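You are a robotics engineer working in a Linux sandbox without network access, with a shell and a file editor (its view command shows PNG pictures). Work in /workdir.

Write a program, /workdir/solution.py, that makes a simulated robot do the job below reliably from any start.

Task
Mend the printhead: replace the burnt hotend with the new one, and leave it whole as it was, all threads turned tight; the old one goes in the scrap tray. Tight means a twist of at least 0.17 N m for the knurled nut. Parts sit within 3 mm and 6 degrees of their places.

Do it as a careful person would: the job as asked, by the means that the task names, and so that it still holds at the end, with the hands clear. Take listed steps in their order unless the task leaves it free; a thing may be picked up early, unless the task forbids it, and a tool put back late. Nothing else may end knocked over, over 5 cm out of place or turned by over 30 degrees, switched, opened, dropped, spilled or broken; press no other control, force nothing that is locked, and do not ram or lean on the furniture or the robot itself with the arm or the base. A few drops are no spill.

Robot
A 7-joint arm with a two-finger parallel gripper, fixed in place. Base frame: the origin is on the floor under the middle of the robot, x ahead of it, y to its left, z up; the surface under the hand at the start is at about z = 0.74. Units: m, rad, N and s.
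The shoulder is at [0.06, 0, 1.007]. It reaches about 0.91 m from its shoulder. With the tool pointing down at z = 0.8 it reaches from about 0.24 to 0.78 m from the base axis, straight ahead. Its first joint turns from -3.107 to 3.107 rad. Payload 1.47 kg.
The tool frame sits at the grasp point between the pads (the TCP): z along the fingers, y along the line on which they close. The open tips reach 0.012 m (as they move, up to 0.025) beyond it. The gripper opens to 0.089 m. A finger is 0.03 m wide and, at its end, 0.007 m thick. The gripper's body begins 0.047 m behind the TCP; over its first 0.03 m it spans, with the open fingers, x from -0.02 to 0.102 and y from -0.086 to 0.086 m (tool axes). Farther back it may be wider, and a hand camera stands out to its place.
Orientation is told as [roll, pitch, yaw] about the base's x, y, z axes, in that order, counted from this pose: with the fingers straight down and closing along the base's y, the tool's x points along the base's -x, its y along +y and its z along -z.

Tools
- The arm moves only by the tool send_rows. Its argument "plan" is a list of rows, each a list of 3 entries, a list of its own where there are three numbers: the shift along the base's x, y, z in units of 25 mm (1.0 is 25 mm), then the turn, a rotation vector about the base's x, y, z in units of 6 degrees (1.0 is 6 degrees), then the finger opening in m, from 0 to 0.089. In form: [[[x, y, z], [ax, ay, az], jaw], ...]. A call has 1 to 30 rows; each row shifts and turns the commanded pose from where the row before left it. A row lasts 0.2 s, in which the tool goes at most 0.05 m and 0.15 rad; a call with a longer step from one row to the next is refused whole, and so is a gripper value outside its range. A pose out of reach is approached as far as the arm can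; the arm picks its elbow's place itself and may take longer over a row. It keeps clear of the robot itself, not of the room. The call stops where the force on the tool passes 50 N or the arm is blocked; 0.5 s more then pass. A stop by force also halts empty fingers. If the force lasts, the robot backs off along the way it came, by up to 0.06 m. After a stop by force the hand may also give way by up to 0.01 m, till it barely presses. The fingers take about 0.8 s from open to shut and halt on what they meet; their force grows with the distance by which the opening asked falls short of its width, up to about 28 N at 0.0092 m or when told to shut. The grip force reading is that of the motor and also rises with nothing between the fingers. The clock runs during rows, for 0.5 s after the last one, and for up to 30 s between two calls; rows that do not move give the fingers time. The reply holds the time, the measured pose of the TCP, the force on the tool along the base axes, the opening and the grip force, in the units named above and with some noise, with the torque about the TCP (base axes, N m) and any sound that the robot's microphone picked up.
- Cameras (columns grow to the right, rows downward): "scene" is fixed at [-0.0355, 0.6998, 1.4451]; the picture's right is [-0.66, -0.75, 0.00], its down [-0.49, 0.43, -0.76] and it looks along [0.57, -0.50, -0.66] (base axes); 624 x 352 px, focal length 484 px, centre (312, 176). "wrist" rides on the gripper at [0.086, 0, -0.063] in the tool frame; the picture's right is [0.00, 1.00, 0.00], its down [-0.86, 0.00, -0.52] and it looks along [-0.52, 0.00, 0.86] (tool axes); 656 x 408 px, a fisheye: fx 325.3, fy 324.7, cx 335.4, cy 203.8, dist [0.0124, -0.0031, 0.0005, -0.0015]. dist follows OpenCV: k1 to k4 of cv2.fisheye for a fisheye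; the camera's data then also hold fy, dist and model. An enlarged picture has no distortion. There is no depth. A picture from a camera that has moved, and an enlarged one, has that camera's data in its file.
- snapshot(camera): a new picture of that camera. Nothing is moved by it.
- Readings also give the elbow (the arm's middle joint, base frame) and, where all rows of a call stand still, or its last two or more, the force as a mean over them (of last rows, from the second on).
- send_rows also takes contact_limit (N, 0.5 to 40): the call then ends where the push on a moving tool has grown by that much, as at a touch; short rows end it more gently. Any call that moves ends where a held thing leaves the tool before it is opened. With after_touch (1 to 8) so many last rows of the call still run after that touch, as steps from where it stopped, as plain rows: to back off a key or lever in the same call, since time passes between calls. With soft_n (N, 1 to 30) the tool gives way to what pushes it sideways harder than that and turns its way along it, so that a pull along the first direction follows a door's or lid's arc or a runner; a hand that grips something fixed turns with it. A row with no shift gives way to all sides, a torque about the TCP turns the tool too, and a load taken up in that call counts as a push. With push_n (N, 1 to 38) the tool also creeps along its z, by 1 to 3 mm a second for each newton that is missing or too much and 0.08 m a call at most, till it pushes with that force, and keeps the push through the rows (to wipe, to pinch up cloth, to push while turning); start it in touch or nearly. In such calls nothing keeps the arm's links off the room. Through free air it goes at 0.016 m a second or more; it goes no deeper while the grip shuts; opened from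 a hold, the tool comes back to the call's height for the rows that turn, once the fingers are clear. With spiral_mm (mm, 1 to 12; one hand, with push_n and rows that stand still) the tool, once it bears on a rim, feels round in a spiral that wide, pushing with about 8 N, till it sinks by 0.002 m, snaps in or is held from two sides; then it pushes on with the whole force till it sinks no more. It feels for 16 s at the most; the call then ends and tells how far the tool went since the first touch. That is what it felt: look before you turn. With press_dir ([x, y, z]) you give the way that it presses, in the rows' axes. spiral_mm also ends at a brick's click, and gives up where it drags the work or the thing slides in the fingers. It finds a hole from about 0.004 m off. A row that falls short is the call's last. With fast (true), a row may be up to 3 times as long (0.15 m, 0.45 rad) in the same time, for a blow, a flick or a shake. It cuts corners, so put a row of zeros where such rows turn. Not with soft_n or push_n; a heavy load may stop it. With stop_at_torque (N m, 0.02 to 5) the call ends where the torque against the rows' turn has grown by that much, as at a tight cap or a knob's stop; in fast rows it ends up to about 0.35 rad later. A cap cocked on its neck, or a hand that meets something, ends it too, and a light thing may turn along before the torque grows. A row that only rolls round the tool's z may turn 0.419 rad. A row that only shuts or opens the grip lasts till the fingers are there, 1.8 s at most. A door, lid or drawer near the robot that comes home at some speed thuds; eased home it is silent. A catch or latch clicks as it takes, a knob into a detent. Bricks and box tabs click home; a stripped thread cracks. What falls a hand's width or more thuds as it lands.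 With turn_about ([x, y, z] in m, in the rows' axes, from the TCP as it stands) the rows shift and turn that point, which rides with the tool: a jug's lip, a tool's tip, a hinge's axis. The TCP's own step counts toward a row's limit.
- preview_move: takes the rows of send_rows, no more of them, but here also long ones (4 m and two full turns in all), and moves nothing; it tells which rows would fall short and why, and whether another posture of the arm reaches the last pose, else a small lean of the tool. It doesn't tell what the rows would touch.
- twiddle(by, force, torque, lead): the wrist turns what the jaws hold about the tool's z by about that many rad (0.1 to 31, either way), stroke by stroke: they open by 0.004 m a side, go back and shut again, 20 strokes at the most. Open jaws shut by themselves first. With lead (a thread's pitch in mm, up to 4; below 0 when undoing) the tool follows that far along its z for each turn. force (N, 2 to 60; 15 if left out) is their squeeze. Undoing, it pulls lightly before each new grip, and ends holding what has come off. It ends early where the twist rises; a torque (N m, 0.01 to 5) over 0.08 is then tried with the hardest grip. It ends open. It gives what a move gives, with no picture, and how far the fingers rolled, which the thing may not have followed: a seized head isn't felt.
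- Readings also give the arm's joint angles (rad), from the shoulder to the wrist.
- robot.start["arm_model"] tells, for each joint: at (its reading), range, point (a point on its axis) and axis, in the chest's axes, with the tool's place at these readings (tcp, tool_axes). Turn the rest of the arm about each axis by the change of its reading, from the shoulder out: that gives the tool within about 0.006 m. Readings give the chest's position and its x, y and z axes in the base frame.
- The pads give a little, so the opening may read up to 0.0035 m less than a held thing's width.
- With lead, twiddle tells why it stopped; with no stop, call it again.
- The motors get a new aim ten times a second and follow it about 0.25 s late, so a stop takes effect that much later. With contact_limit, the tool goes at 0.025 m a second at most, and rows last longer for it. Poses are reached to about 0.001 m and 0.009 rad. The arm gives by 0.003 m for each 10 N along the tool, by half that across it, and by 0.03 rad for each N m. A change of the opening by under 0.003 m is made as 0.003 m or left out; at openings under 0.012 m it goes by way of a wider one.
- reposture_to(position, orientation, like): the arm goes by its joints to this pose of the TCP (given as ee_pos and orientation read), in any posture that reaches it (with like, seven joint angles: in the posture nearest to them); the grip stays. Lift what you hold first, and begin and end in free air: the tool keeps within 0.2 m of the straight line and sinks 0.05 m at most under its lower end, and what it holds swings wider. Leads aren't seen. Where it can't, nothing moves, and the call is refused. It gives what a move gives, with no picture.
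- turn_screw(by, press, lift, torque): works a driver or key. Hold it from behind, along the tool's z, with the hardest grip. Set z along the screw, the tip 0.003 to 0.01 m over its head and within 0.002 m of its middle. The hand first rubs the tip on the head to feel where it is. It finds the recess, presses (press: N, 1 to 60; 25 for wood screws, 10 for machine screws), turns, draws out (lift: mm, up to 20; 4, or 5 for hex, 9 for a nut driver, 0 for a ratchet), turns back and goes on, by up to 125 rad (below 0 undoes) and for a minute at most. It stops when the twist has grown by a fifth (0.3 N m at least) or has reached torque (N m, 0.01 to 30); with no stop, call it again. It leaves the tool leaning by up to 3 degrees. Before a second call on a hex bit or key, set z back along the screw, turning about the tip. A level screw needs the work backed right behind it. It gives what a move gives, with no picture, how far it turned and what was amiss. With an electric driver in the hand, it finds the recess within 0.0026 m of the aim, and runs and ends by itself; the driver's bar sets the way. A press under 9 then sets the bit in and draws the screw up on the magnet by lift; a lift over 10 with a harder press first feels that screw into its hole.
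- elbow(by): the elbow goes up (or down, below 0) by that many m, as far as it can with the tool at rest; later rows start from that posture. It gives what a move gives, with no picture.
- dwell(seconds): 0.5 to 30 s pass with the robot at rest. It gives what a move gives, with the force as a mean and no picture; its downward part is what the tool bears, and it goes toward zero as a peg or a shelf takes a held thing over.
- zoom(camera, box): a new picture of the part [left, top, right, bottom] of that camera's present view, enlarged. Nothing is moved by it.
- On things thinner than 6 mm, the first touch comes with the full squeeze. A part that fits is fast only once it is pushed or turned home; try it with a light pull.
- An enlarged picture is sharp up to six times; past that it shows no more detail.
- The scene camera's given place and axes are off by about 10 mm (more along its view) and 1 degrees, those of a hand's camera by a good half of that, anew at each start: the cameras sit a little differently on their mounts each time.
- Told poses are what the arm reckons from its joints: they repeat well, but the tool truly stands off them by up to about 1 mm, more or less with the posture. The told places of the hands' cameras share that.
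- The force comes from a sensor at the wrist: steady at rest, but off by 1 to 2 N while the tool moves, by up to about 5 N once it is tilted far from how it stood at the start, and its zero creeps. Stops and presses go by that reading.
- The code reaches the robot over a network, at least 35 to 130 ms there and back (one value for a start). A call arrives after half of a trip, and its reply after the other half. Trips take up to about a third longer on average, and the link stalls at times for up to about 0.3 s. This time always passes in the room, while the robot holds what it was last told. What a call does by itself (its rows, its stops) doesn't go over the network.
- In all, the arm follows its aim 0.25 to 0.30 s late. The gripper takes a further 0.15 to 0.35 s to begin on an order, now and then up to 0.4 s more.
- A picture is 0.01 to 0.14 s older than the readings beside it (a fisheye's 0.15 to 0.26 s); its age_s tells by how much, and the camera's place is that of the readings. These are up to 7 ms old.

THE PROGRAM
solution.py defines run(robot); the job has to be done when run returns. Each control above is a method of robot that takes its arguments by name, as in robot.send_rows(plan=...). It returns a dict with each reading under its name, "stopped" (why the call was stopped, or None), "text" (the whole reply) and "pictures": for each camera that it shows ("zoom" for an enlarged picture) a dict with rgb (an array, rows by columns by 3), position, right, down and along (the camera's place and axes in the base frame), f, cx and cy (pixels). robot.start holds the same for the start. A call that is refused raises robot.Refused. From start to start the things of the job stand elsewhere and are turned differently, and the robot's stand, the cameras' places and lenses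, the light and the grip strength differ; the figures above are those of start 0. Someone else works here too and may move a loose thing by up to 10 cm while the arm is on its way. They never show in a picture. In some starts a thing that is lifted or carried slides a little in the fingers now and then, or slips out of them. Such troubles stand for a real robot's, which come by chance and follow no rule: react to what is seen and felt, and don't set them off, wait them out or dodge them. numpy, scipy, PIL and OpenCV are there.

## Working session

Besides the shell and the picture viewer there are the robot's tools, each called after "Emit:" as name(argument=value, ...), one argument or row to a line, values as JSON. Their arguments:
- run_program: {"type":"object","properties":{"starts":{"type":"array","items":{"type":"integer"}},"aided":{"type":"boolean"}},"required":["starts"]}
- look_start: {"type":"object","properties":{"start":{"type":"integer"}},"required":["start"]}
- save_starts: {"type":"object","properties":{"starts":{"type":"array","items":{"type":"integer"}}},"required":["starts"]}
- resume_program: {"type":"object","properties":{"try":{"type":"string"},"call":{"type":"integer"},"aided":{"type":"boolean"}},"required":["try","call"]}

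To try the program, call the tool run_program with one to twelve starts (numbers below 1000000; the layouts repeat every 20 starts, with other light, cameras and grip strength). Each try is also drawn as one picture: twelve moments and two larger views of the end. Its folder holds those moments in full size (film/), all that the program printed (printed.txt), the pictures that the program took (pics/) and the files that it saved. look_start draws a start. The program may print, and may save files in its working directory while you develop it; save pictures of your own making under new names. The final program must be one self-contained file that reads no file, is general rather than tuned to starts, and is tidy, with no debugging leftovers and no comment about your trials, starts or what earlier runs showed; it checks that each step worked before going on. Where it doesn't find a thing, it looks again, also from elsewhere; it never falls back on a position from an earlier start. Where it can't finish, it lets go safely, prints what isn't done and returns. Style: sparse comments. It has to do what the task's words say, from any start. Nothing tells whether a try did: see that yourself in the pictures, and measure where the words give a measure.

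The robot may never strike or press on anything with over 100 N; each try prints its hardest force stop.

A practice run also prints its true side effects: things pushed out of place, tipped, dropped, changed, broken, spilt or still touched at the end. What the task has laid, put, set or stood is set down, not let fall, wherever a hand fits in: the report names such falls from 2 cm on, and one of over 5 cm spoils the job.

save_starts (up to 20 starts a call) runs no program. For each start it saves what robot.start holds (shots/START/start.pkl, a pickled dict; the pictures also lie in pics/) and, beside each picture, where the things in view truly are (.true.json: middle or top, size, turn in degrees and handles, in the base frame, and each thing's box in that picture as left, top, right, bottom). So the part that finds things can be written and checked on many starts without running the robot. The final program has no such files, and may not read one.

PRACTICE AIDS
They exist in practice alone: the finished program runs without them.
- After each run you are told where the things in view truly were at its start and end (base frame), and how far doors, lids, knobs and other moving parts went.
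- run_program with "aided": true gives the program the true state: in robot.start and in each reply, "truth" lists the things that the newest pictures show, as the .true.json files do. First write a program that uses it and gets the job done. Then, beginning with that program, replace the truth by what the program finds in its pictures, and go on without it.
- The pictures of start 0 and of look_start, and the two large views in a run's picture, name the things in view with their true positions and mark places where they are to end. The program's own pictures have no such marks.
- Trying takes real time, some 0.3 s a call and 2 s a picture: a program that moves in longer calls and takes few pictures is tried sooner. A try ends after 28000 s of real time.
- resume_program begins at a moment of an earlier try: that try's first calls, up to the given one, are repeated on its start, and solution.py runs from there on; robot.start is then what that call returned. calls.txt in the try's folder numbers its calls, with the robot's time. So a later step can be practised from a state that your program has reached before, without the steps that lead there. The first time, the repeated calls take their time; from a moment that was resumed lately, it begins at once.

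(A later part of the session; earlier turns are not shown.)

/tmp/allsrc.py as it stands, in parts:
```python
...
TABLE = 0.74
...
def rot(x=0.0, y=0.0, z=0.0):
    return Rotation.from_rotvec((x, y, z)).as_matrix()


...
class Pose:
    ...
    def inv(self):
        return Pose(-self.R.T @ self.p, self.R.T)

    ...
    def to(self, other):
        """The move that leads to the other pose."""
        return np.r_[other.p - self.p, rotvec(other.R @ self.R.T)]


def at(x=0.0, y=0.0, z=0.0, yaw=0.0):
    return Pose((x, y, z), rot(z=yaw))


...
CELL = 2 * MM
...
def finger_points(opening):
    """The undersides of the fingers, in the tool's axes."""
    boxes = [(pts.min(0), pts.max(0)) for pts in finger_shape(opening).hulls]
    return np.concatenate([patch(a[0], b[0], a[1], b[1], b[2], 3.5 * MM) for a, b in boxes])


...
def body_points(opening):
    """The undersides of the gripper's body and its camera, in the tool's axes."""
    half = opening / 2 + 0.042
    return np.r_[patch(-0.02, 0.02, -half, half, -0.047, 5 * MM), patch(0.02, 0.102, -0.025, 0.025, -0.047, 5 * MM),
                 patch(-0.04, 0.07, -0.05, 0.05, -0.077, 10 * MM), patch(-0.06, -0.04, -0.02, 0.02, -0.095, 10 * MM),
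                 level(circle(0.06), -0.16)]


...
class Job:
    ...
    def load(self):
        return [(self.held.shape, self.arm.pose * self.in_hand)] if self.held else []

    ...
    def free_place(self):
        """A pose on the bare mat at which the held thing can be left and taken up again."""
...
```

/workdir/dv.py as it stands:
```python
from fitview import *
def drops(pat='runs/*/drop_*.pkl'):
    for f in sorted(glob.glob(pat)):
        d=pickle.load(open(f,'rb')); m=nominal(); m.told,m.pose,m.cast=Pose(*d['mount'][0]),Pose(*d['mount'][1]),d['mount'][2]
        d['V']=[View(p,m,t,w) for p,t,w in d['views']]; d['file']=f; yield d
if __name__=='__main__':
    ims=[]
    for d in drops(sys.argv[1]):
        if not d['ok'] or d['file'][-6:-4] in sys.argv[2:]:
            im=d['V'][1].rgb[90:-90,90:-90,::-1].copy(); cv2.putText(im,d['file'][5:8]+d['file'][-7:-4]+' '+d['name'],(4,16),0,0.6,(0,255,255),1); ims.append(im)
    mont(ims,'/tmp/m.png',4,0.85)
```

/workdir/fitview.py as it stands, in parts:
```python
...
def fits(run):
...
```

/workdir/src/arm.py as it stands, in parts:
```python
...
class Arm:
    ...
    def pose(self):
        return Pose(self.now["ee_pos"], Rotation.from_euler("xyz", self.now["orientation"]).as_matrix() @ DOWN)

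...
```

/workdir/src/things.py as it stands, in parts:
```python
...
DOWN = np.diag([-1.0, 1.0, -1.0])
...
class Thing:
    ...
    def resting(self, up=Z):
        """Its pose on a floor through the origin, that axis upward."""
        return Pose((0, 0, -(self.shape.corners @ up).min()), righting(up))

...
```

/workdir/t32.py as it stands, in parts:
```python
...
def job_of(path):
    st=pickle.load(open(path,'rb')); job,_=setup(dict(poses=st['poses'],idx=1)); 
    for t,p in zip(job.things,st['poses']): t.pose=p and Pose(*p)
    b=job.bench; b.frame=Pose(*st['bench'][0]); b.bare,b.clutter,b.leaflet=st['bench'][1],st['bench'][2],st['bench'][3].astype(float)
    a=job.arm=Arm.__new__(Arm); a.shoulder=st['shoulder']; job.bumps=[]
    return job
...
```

View /workdir/runs/051_start132/film.png

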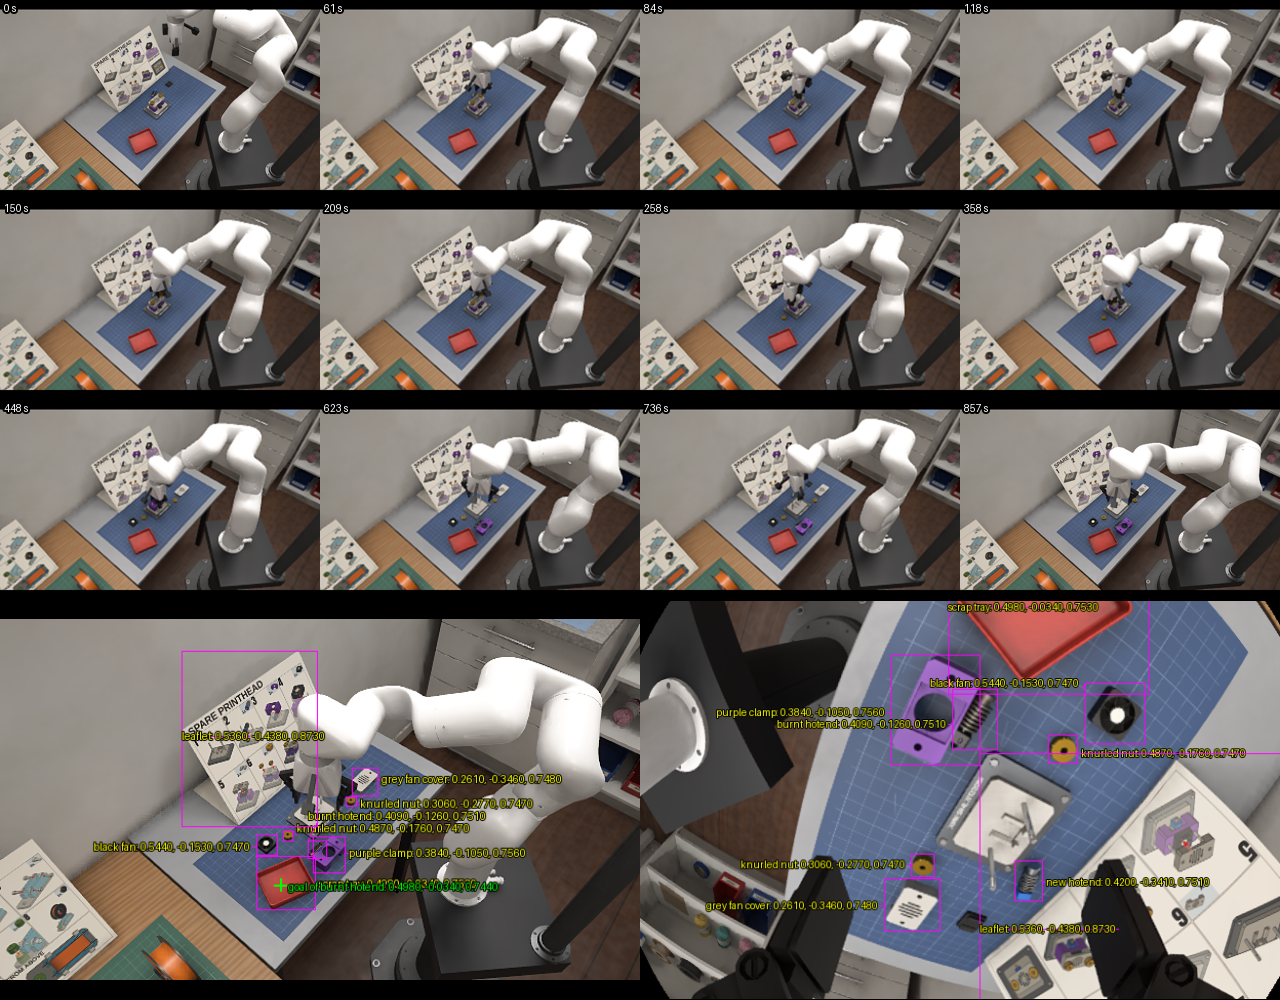

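```bash
cd /workdir && grep -n "IDENTIFY\|!!\|push_n" runs/051_start132/log.txt | cut -c1-200 | tail -32; echo; grep -n "IDENTIFY\|!!" runs/051_start123/log.txt | cut -c1-170 | sed -n 8,20p; cat t31.py; cat t32.py; cat fitview.py
```

```text
366:!! Setback the burnt hotend slipped out of the fingers
374:IDENTIFY burnt hotend 0.00 fx [0.0, -8.0, 24.2] yaw 134.8 tilt 0.0 truth ([-87.0, -80.9, 11.0], 13) err 113.0 19s
379:IDENTIFY burnt hotend 0.00 fx [174.0, 54.0, 8.0] yaw 134.8 tilt 0.0 truth ([-87.0, -80.9, 11.0], 13) err 280.1 17s
385:IDENTIFY burnt hotend 0.00 fx [-10.0, 26.0, 24.2] yaw 134.8 tilt 0.0 truth ([-87.0, -80.9, 11.0], 13) err 129.9 16s
390:IDENTIFY burnt hotend 0.00 fx [26.0, 16.0, 24.2] yaw 134.8 tilt 0.0 truth ([-87.0, -80.9, 11.0], 13) err 148.4 17s
400:IDENTIFY burnt hotend 0.92 fx [-86.2, -81.6, 11.0] yaw 83.1 tilt 0.0 truth ([-87.0, -80.9, 11.0], 13) err 1.0 24s
410:  370  {'push_n': 3, 'n': 9, 'd': [-12.5, -21.7, 0.0]} t608.0 [0.405,-0.1511,0.783] [-0.002,0.262,0.524] [-0.2,0.2,0.6] 0.0 22.6 0.01 j3,7 0.337 2.581 
412:!! Setback the fingers had no room at the burnt hotend
424:IDENTIFY burnt hotend 0.87 fx [-78.4, -84.3, 11.0] yaw 83.2 tilt 0.0 truth ([-78.6, -83.7, 11.0], 19) err 0.4 20s
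434:  393  {'push_n': 3, 'n': 17, 'd': [50.0, 0.0, 0.0]} t662.5 [0.4658,-0.1276,0.7717] [-0.002,0.26,0.524] [-0.4,-0.1,0.2] 0.0 22.4 0.0 j3,7 0.55 2.763 
436:!! Setback the fingers had no room at the burnt hotend
450:IDENTIFY burnt hotend 0.61 fx [-101.2, -85.4, 11.0] yaw -94.1 tilt 0.0 truth ([-80.7, -85.8, 11.0], 1) err 14.7 12s
459:IDENTIFY burnt hotend 0.49 fx [-88.8, -85.9, 11.0] yaw 77.8 tilt 0.0 truth ([-80.7, -85.8, 11.0], 1) err 5.9 11s
467:IDENTIFY burnt hotend 0.00 fx [174.0, 54.0, 8.0] yaw 134.8 tilt 0.0 truth ([-80.7, -85.8, 11.0], 1) err 279.1 7s
470:IDENTIFY burnt hotend 0.00 fx [0.0, 0.0, 24.2] yaw 134.8 tilt 0.0 truth ([-80.7, -85.8, 11.0], 1) err 117.6 7s
480:IDENTIFY burnt hotend 0.00 fx [-272.0, -100.0, 12.0] yaw 134.8 tilt 0.0 truth ([-80.7, -85.8, 11.0], 1) err 145.8 6s
486:IDENTIFY burnt hotend 0.00 fx [-252.0, -48.0, 12.0] yaw 134.8 tilt 0.0 truth ([-80.7, -85.8, 11.0], 1) err 147.6 6s
497:IDENTIFY burnt hotend 0.91 fx [-79.8, -87.0, 11.0] yaw 85.8 tilt 0.0 truth ([-80.7, -85.8, 11.0], 1) err 1.4 12s
503:!! Setback the fingers had no room at the burnt hotend
510:!! Setback the fingers had no room at the burnt hotend
517:!! Setback the fingers had no room at the burnt hotend
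524:!! Setback the fingers had no room at the burnt hotend
531:!! Setback the fingers had no room at the burnt hotend
532:!! Unfinished the fingers had no room at the burnt hotend

429:IDENTIFY burnt hotend 0.84 fx [-94.3, -42.7, 11.0] yaw -7.1 tilt 0.0 truth ([-94.1, -41.4, 11.0], 110) err 1.0 15s
568:!! Setback the fan slipped out of the fingers
574:IDENTIFY fan 0.59 fx [-2.1, 0.3, 74.2] yaw 163.5 tilt 99.3 truth ([14.9, -2.2, 63.0], 64) err 10.0 10s
577:IDENTIFY fan 0.52 fx [-3.3, -4.7, 70.6] yaw -158.5 tilt 86.6 truth ([14.9, -2.2, 63.0], 64) err 9.7 11s
584:IDENTIFY fan 0.53 fx [175.3, 54.0, 15.0] yaw -68.7 tilt 180.0 truth ([14.9, -2.2, 63.0], 64) err 153.4 10s
587:IDENTIFY fan 0.60 fx [8.9, -8.5, 72.2] yaw 62.6 tilt 146.6 truth ([14.9, -2.2, 63.0], 64) err 4.7 8s
594:IDENTIFY fan 0.54 fx [18.2, -3.9, 63.5] yaw 128.6 tilt 175.6 truth ([14.9, -2.2, 63.0], 64) err 7.0 14s
601:IDENTIFY fan 0.00 fx [-308.0, -26.0, 33.5] yaw 44.8 tilt 0.0 truth ([14.9, -2.2, 63.0], 64) err 246.0 10s
611:IDENTIFY fan 0.00 fx [-322.0, 8.0, 8.0] yaw 44.8 tilt 0.0 truth ([14.9, -2.2, 63.0], 64) err 244.6 10s
618:IDENTIFY fan 0.59 fx [-201.7, 7.2, 25.1] yaw -168.6 tilt 80.7 truth ([14.9, -2.2, 63.0], 64) err 155.1 9s
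628:IDENTIFY fan 0.60 fx [-195.1, 20.5, 29.4] yaw 12.2 tilt 108.1 truth ([14.9, -2.2, 63.0], 64) err 167.7 9s
632:IDENTIFY fan 0.52 fx [-1.3, -1.2, 48.4] yaw -0.8 tilt 3.7 truth ([14.9, -2.2, 63.0], 64) err 12.3 8s
639:IDENTIFY fan 0.54 fx [20.2, 9.6, 71.5] yaw -10.6 tilt 164.3 truth ([14.9, -2.2, 63.0], 64) err 10.1 9s
from t19 import *
for f in sys.argv[1:]:
    d=next(drops(f)); job,t=setup(d); V=d['V'][1:]; place=np.array(d['last'])
    job.travel=lambda *a:None; it=iter(V); job.look=lambda *a:next(it); job.lookout=lambda *a:None; job.bench.update=lambda *a:None; t.last=job.fixture.pose
    print([x.name for x in job.recheck(V,place)])
    s,p=job.recognise(t,place); print(round(s,2),p and ((p(t.shape.middle)-d['truth']['centre'])*1e3).round(1),p and p.tilt/DEG,[x.name for x in job.things if not x.pose])
from t19 import *
# offline: which grips are chosen in saved states, old vs new rule
import types
def job_of(path):
    st=pickle.load(open(path,'rb')); job,_=setup(dict(poses=st['poses'],idx=1)); 
    for t,p in zip(job.things,st['poses']): t.pose=p and Pose(*p)
    b=job.bench; b.frame=Pose(*st['bench'][0]); b.bare,b.clutter,b.leaflet=st['bench'][1],st['bench'][2],st['bench'][3].astype(float)
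    a=job.arm=Arm.__new__(Arm); a.shoulder=st['shoulder']; job.bumps=[]
    return job
if __name__=='__main__':
  for r in sorted(glob.glob('runs/045_start*')):
    out=[]
    for k,i in ((1,1),(2,2),(3,3),(4,4),(5,5),(6,6),(7,7),(8,5),(9,4),(10,3),(11,1),(12,2)):
        job=job_of(f'{r}/state_{k}.pkl'); t=job.things[i]; g=job.best_grip(t,t.pose); out.append(g and f"{g.use[0]}{np.arcsin(g.pose.R[2,0])/DEG:.0f}")
    print(r[-2:],*out)
from vt import *
def things_by_name():
    n,c,f,cl,b,nw,tr=make_things()
    d={t.name:t for t in [*n,c,f,cl,b,nw,tr]}; d['nut']=n[0]; d['fixture']=Thing('fixture',fixture_shape(),1); d['head']=Thing('head',printhead_shape([*n,c,cl]),1); return d
TH=things_by_name()
def fits(run):
    out=[]
    with open(f'/workdir/runs/{run}/fits.pkl','rb') as f:
        while True:
            try: out.append(pickle.load(f))
            except EOFError: break
    zs=sorted(glob.glob(f'/workdir/runs/{run}/pics/*zoom.png'),key=lambda p:int(os.path.basename(p).split('_')[0]))
    js=[json.load(open(p[:-4]+'.json')) for p in zs]
    keys=np.array([[*j['position'],j['cx']/1e3,j['cy']/1e3,j['f']/1e3] for j in js])
    ns=sorted({f['n'] for f in out})
    for f in out:
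        if 'key' in f: f['path']=zs[np.linalg.norm(keys-np.array(f['key'])/[1,1,1,1e3,1e3,1e3],axis=1).argmin()]
        else: f['path']=zs[ns.index(f['n'])]
    return out
def loadpic(p):
    j=json.load(open(p[:-4]+'.json')); j['rgb']=cv2.imread(p)[...,::-1]; return j
def view_of(f):
    m=nominal(); m.told=Pose(*f['told']); m.pose=Pose(*f['mount']); m.cast=f['cast']
    v=View(loadpic(f['path']),m,f['tcp'],f['w']); v.others=[(TH[n].shape,Pose(p,R)) for n,p,R in f['others']]; return v
def fitpic(f,pose=None,scale=1.5,crop=None):
    v=view_of(f); im=draw(v,[(TH[f['name']].shape,pose or Pose(*f['pose']))],scale,v.others)
    cv2.putText(im,f"{f['n']} {f['name']} {f['s']:.2f}",(4,16),0,0.55,(0,255,255),1); return im
if __name__=='__main__':
    F=[f for f in fits(sys.argv[1]) if str(f['n']) in sys.argv[3:]]
    mont([fitpic(f,scale=float(sys.argv[2])) for f in F],'/tmp/fit.png',2)
```

```bash
cd /workdir && sed -n '/^def best_shift/,$p' src/vision.py; cat t19.py
```

```text
def best_shift(view, shape, poses, shifts, others=()):
    """The best of the poses under the best of the shifts, and its edge score."""
    scores = np.array([view.edge_score(shape, pose, shifts, others) for pose in poses])
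    i, j = np.unravel_index(scores.argmax(), scores.shape)
    return poses[i].shifted(shifts[j]), scores[i, j]


def hunt(view, shape, places, yaws):
    """The likeliest upright poses at those places as (score, pose), the best first."""
    pts, near = shape.spots[shape.colour], cv2.dilate(view.colours[shape.colour], np.ones((9, 9)))
    reach = np.linalg.norm(pts[:, :2], axis=1).min()
    probes = level(circle(reach, n=6), pts[:, 2].mean())
    places = places[view.sample(near, view.project(places[:, None] + probes)).max(1) > 0.4]
    if not len(places):
        return []
    scores = np.array([view.colour_score(shape, at(yaw=yaw), places) for yaw in yaws])
    gap = yaws[1] - yaws[0] if len(yaws) > 1 else 0.0
    found = []
    for _ in range(10):
        i, j = np.unravel_index(scores.argmax(), scores.shape)
        if scores[i, j] < 0.12:
            break
        poses = [at(*places[j], yaws[i] + turn) for turn in np.unique(np.linspace(-gap, gap, 7))]
        pose, edges = best_shift(view, shape, poses, grid(9 * MM, 1.5 * MM))
        found.append((view.colour_score(shape, pose)[0] * edges, pose))
        scores[np.ix_(np.abs(wrap(yaws - yaws[i])) <= 1.5 * gap,
                      np.linalg.norm(places - places[j], axis=1) < 14 * MM)] = 0
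    return sorted(found, key=lambda f: -f[0])


def identify(views, thing, place, clearance, others, seats):
    """The support and the pose of the thing about that place, whichever way it lies.

    clearance tells how far points are above what lies under them.
    """
    shape, coarse = thing.shape, [view.halved for view in views]

    def best(turns, centre, shifts):
        found = []
        for R in turns:
            pose = Pose(centre - R @ shape.middle, R)
            offsets = shifts - np.outer(clearance(pose(shape.outside) + shifts[:, None]).min(1), Z)
            colours = np.max([view.colour_score(shape, pose, offsets) for view in coarse], 0)
            scores = sum(view.edge_score(shape, pose, offsets) for view in coarse) * colours ** 0.25
            found.append((scores.max(), pose.shifted(offsets[scores.argmax()])))
        return [pose for _, pose in sorted(found, key=lambda f: -f[0])[:2]]

    def best_fit(poses, fit):
        for pose in poses:
            pose = refine(views, shape, pose, ANYHOW, others)
            for pose, bonus in ((pose, 0), (slide(views, shape, thing.levelled(pose), others), 0.07)):
                if np.mean(clearance(pose(shape.outside)) < -5 * MM) < 0.12:
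                    hits = np.concatenate([view.hits(shape, pose, others) for view in views])
                    fit = max(fit, ((hits + bonus - 0.5).sum(), hits.mean(), pose), key=lambda f: f[0])
        return fit

    tips = [np.zeros(3)] + [(*xy, 0) for angle, n in ((9, 6), (18, 12), (27, 12)) for xy in circle(angle * DEG, n=n)]
    starts = list(seats)
    for up in thing.ups:
        yaws = np.arange(0, 2 * PI / (len(thing.symmetries) if up[2] else 1), 10 * DEG)
        turns = [rot(z=yaw) @ righting(up) for yaw in yaws]
        for pose in best(turns, place, grid(30 * MM, 2.5 * MM)):
            turns = [rot(*tip) @ rot(z=yaw * DEG) @ pose.R for tip in tips for yaw in (-5, 0, 5)]
            starts += best(turns, pose(shape.middle), grid(9 * MM, 1.5 * MM))
    fit = best_fit([refine(coarse, shape, pose, ANYHOW, others) for pose in starts], (0, 0, None))
    _, support, pose = best_fit([fit[2] * alias for alias in thing.aliases if fit[2]], fit)
    if pose and max(view.share(shape, pose, shape.colour)[0] for view in coarse) < 0.2:
        support *= 0.8
    return support, pose


def calibrate(views, shape, pose):
    """Fits the camera's mount and the pose of a fixed shape that all the views show."""
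    mount, drift = views[0].mount, np.zeros(12)
    prior = np.array([0.02, 0.02, 0.0002, 0.0005, 0.0005, 0.1, 0.01, 0.01, 0.01, 0.02, 0.02, 0.02])
    for k in range(12):
        reach, rows = max(2.0, 2.5 * MM * views[0].scale(pose.p) * 0.75 ** k), []
        for view in views:
            m = view.match(shape, pose, (), reach)
            if m:
                def pixels(d):
                    return view.project(pose.moved(d[:6])(m[0]), view.tool * mount.pose.moved(d[6:]))
                rows.append((jacobian(pixels, m[1], 12), m[2], m[3]))
        if not rows:
            break
        step = solve(rows, reach, prior, drift)
        pose, mount.pose, drift = pose.moved(step[:6]), mount.pose.moved(step[6:]), drift + step
    return pose


def fit_mount(views, shape, rough):
    """Calibrates the views' mount, starting from the likeliest heights; gives the support and the shape's pose."""
    mount, starts, fits = views[0].mount, [], []
    poses = [rough.turned(a * DEG) for a in (-3, 0, 3)]
    # Each view places the shape off by the mount's error, which turns with the tool.
    A = np.concatenate([np.c_[np.eye(2), -view.tool.R[:2, :2]] for view in views])
    for dz in np.arange(-21, 22, 3) * MM:
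        mount.pose = mount.told.shifted((0, 0, dz))
        seen, scores = zip(*(best_shift(view, shape, poses, grid(30 * MM, 1.5 * MM)) for view in views))
        x = np.linalg.lstsq(A, np.concatenate([pose.p[:2] for pose in seen]), rcond=None)[0]
        yaw = rough.yaw + np.median([wrap(pose.yaw - rough.yaw) for pose in seen])
        starts.append((sum(scores), at(*x[:2], TABLE, yaw), mount.told.shifted((*x[2:], dz))))
    for _, pose, mount.pose in sorted(starts, key=lambda s: -s[0])[:3]:
        for turn in (0, PI, PI):
            pose = calibrate(views, shape, pose.turned(turn))
            fits.append((np.mean([view.support(shape, pose) for view in views]), pose, mount.pose))
    support, pose, mount.pose = max(fits, key=lambda fit: fit[0])
    return support, at(*pose.p[:2], TABLE, pose.yaw)
from dv import *
def setup(d):
    job=Job.__new__(Job); job.nuts,job.cover,job.fan,job.clamp,job.burnt,job.new,job.tray=make_things()
    job.fixture=Thing('fixture',fixture_shape(),1); job.things=[job.fixture,*job.nuts,job.cover,job.fan,job.clamp,job.burnt,job.new,job.tray]; job.held=None
    for t,p in zip(job.things,d['poses']): t.pose=p and Pose(*p)
    b=job.bench=Bench.__new__(Bench); b.frame=job.fixture.pose*at(-0.46,-0.3)
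    v,u=np.mgrid[0:0.64:CELL,0:0.92:CELL]; b.cells=b.frame(np.stack([u,v,0*u],-1))
    t=job.things[d['idx']]; t.pose=None
    return job,t
def one(f):
    d=next(drops(f)); job,t=setup(d); t0=time.time()
    if not d['truth']: return None
    c=np.array(d['truth']['centre']); place=np.array(d['last']); V=d['V'][1:]
    near=np.linalg.norm((place-c)[:2])<0.035
    if not near and f[5:8]=='026': place=c+(.008,-.006,0); near=True
    s,pose=job.identify(V,t,place)
    pose=pose or Pose(place)
    err=(pose(t.shape.middle)-c)*1e3
    tilt=d['truth']['tilt']
    wrong=np.abs(err).max()>2.5 or (abs(pose.tilt/DEG-tilt)>6 and not t.rolls)
    bad=(wrong or s<0.7) if near else (s>0.5 and wrong)
    c2=V[0].project(pose(t.shape.middle)).astype(int); h=int(V[0].scale(c)*(t.shape.radius+.012)); k=140/h
    im=draw(V[0],[(t.shape,pose)],k,job.bodies()); x,y=(c2*k).astype(int); im=im[max(0,y-140):y+140,max(0,x-140):x+140].copy()
    if im.size: cv2.putText(im,f[5:8]+f[-7:-4],(4,16),0,.6,(0,255,255),2)
    return bad,f"{f[5:8]}{f[-7:-4]} {t.name} near{int(near)} s{s:.2f} err{err.round().astype(int).tolist()} tilt {pose.tilt/DEG:.0f}/{tilt} {time.time()-t0:.0f}s",im,near,s,wrong
if __name__=='__main__':
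    F=sorted(f for p in sys.argv[1:] for f in glob.glob(p))
    with multiprocessing.Pool(2) as P: R=[r for r in P.map(one,F,1) if r]
    for r in R:
        if r[0] or len(R)<12: print('BAD' if r[0] else 'ok ',r[1])
    print(len(R),'cases',sum(r[0] for r in R),'bad; true:',sorted(round(r[4],2) for r in R if not r[5])[:8],'false:',sorted(round(r[4],2) for r in R if r[5])[-8:], 'max time',max(int(r[1].split()[-1][:-1]) for r in R))
    ims=[r[2] for r in R if r[0] and r[2].size]
    if ims: mont(ims[:15],'/tmp/m.png',5,1)
```

```bash
cd /workdir && python3 - <<'E'
import pickle,cv2,numpy as np,glob
fs=sorted(glob.glob('runs/051_start123/drop_*.pkl'))
for f in fs:
    d=pickle.load(open(f,'rb'))
    if d['name']=='fan':
        print(f,d['truth']); ims=[np.array(v[0]['rgb'])[...,::-1] for v in d['views'][1:]]
        cv2.imwrite('/tmp/a.png',cv2.resize(np.hstack(ims),None,fx=1.3,fy=1.3)); print(ims[0].shape); break
E
```

```text
runs/051_start123/drop_06.pkl {'name': 'black fan', 'centre': [0.182, 0.543, 0.803], 'size': [0.04, 0.04, 0.015], 'yaw': -113.0, 'tilt': 64, 'foot_top_z': [0.774, 0.831]}
(656, 656, 3)
```

View /tmp/a.png

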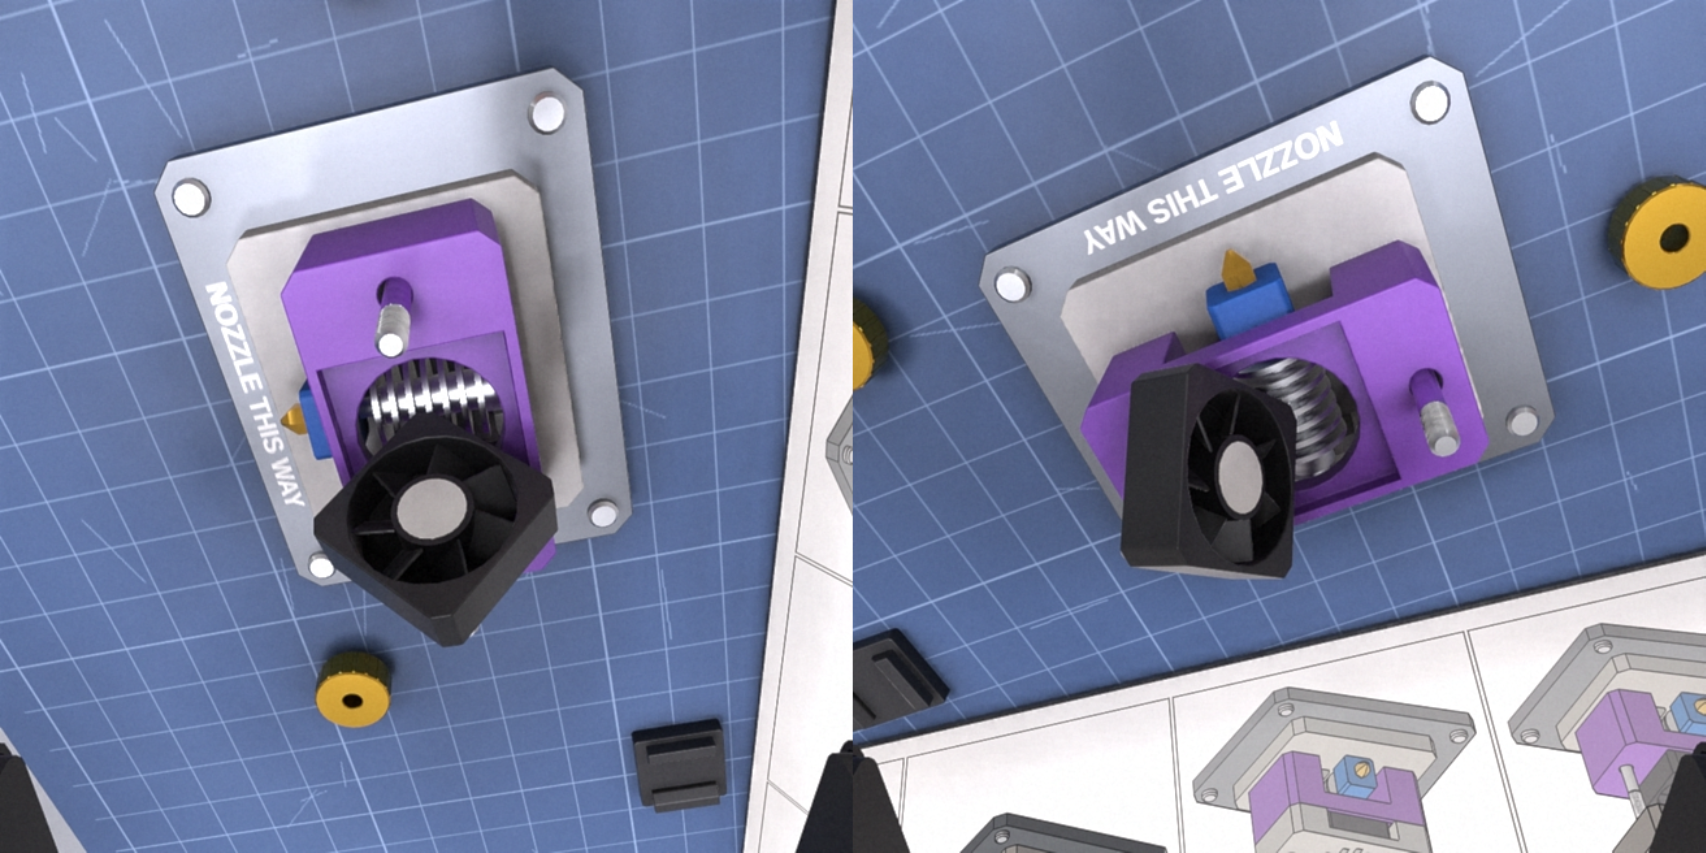

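```bash
cd /workdir && cat > t33.py <<'E'
from t32 import *
from fitview import fits
job=job_of('runs/051_start126/state_6.pkl'); st=pickle.load(open('runs/051_start126/state_6.pkl','rb'))
b=job.bench; v,u=np.mgrid[0:0.64:CELL,0:0.92:CELL]; b.cells=b.frame(np.stack([u,v,0*u],-1))
F=[f for f in fits('051_start126') if f['n'] in (362,372,375)]
t=job.burnt; t.pose=Pose(*F[0]['pose']); job.tried_places=[]
for f,(yaw,lean) in zip(F,((2.318,-.25),(-.794,-.26),(-.794,-.463))):
    tool=Pose(f['tcp'],rot(z=yaw)@rot(y=lean)@DOWN); ih=tool.inv*Pose(*f['pose'])
    g=min(t.grips,key=lambda g:np.linalg.norm(g.pose.inv.to(ih)*[50,50,50,1,1,1])) if f is F[0] else g
    print(f['n'],g.use,g.cost,g.opening,(g.pose.inv.to(ih)*[1e3,1e3,1e3,57,57,57]).round(1))
    goal=at(0,0,TABLE)*t.resting(g.then)*ih.inv
    print('  fingers',(goal(finger_points(round(g.opening,3)))[:,2].min()-TABLE)*1e3,'body',(goal(body_points(round(g.opening,3)))[:,2].min()-TABLE)*1e3)
    job.held,job.grip,job.in_hand=t,g,ih
    try: print('  ',job.free_place().p)
    except Exception as e: print('  ',repr(e))
E
python3 t33.py; cat src/arm.py | sed -n 1,127p
```

```text
362 move 109.2 0.033 [-0.3 -0.1 -0.8  4.6 -0.7 -1.3]
  fingers 4.787615507373166 body 52.27275916201491
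   [ 0.5892 -0.1886  0.751 ]
372 move 109.2 0.033 [-6.4 -0.2 -1.   0.1 11.8  0.1]
  fingers 2.278373887203977 body 26.904304202575837
   [ 0.6007 -0.1434  0.751 ]
375 move 109.2 0.033 [-13.    0.    1.5  -0.2  24.1  -0. ]
  fingers -2.213734133844847 body -1.5177676132871465
   Unfinished('there is no room for the burnt hotend')
# The arm

WRIST_RANGE = 2.75
ARM_LENGTH, HAND_LENGTH, WRIST_OFFSET = 0.649, 0.247, 0.076


def heading(tool):
    return Pose(R=tool.R @ DOWN).yaw


def wrist_angle(tool):
    """About where the last joint stands when the elbow is up."""
    return wrap(azimuth(tool.p) - heading(tool) - PI)


def leans_far(tool):
    return tool.R[2, 2] > -0.8


def leg(start, goal, step):
    """Poses from the start to the goal, turning the way that the last joint allows."""
    turn = wrap(heading(goal) - heading(start))
    wrist = wrist_angle(start) + wrap(azimuth(goal.p) - azimuth(start.p)) - turn
    if abs(wrist) > PI and abs(turn) > 0.2:
        turn += 2 * PI * np.sign(wrist)
    shift, lean = goal.p - start.p, rotvec(rot(z=-turn) @ goal.R @ start.R.T)
    n = int(max(np.linalg.norm(shift) / step, (abs(turn) + np.linalg.norm(lean)) / 0.14)) + 1
    return [Pose(start.p + shift * k, rot(z=turn * k) @ rot(*lean * k) @ start.R) for k in np.arange(1, n + 1) / n]


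class Arm:
    """Keeps the commanded pose (aim) and the last readings."""

    def __init__(self, robot):
        self.robot, self.now = robot, robot.start
        self.aim, self.jaw = self.pose, min(0.089, self.width)
        self.mount = Mount(robot.start["pictures"]["wrist"], self.pose)
        self.lens = View(robot.start["pictures"]["wrist"])
        self.shoulder = np.array(robot.start["chest position"]) + robot.start["arm_model"]["point"][1]

    @property
    def pose(self):
        return Pose(self.now["ee_pos"], Rotation.from_euler("xyz", self.now["orientation"]).as_matrix() @ DOWN)

    @property
    def width(self):
        return self.now["gripper_width"]

    @property
    def stopped(self):
        return self.now["stopped"] or ""

    @property
    def askew(self):
        """How far the elbow has drifted to the side, which takes room from the wrist."""
        return abs(self.now["joint angles"][2])

    def reaches(self, tool):
        d = self.shoulder - tool((0, 0, -HAND_LENGTH))
        along = d @ tool.R[:, 2]
        stretch = np.hypot(np.sqrt(d @ d - along ** 2) - WRIST_OFFSET, along)
        # The hand can lean far only across the arm.
        least, most = (0.9, 2.3) if leans_far(tool) else (0, WRIST_RANGE)
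        return (0.16 < stretch < ARM_LENGTH - 0.012 and np.hypot(*tool.p[:2]) > 0.28
                and least <= abs(wrist_angle(tool)) < most)

    def call(self, name, **args):
        """Runs one of the robot's own motions."""
        self.now = getattr(self.robot, name)(**args)
        self.aim = self.pose

    def line(self, goal, step):
        """Poses from the aim to the goal. The hand takes on and gives up a steep lean on the spot."""
        stops = [self.aim, goal]
        if np.linalg.norm(self.aim.to(goal)[3:]) > 0.5:
            stops[1:1] = [hand(*tool.p, heading(tool)) for tool in stops if leans_far(tool)]
        return [tool for a, b in zip(stops, stops[1:]) for tool in leg(a, b, step)]

    def follow(self, poses, hold=0, **limits):
        """True if the tool went all the way."""
        poses = poses + poses[-1:] * hold
        for k in range(0, len(poses), 30):
            part = poses[k:k + 30]
            steps = [a.to(b) for a, b in zip([self.aim] + part, part)]
            plan = [[(d[:3] / 0.025).tolist(), (d[3:] / (6 * DEG)).tolist(), float(self.jaw)] for d in steps]
            self.now = self.robot.send_rows(plan=plan, **limits)
            if self.stopped or "out of reach" in self.now["text"]:
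                self.aim = self.pose
                return False
            self.aim = part[-1]
        return True

    def move(self, goal, step=0.02, hold=0, **limits):
        return self.follow(self.line(goal, step), hold, **limits)

    def lift(self, dz, step=0.01, **limits):
        return self.move(self.aim.raised(dz), step, **limits)

    def roll(self, angle, step=0.4, **limits):
        n = int(abs(angle) / step) + 1
        return self.follow([self.aim * at(yaw=angle * k / n) for k in range(1, n + 1)], **limits)

    def set_jaw(self, opening):
        if opening != self.jaw:
            self.jaw = opening
            self.follow([self.aim])

    def settle(self, goal, within=0.25 * MM):
        """Shifts the aim until the measured pose is level with the goal."""
        for gain in (0.8, 0.6, 0.6, 0.5, 0.5):
            miss = self.pose.to(goal)
            if np.hypot(*miss[:2]) < within and abs(miss[2]) < MM and np.linalg.norm(miss[3:]) < within / 0.03:
                break
            self.move(self.aim.moved(miss * gain))

    def view(self, reply):
        return View(next(iter(reply["pictures"].values())), self.mount, self.now["ee_pos"], self.width)

    def snapshot(self):
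        return self.view(self.robot.snapshot(camera="wrist"))

    def zoom(self, point, radius):
        camera, lens = self.pose * self.mount.pose, self.lens
        half = np.clip(lens.pic["f"] * radius / np.linalg.norm(point - camera.p), 40, lens.h / 2 - 1)
        x, y = lens.project(point, camera).clip(half, (lens.w - half, lens.h - half))
        box = [int(v) for v in (x - half, y - half, x + half, y + half)]
        return self.view(self.robot.zoom(camera="wrist", box=box))
```

```bash
cd /workdir && python3 fitview.py 051_start126 1.0 362 372 375
```

```text
(no output)
```

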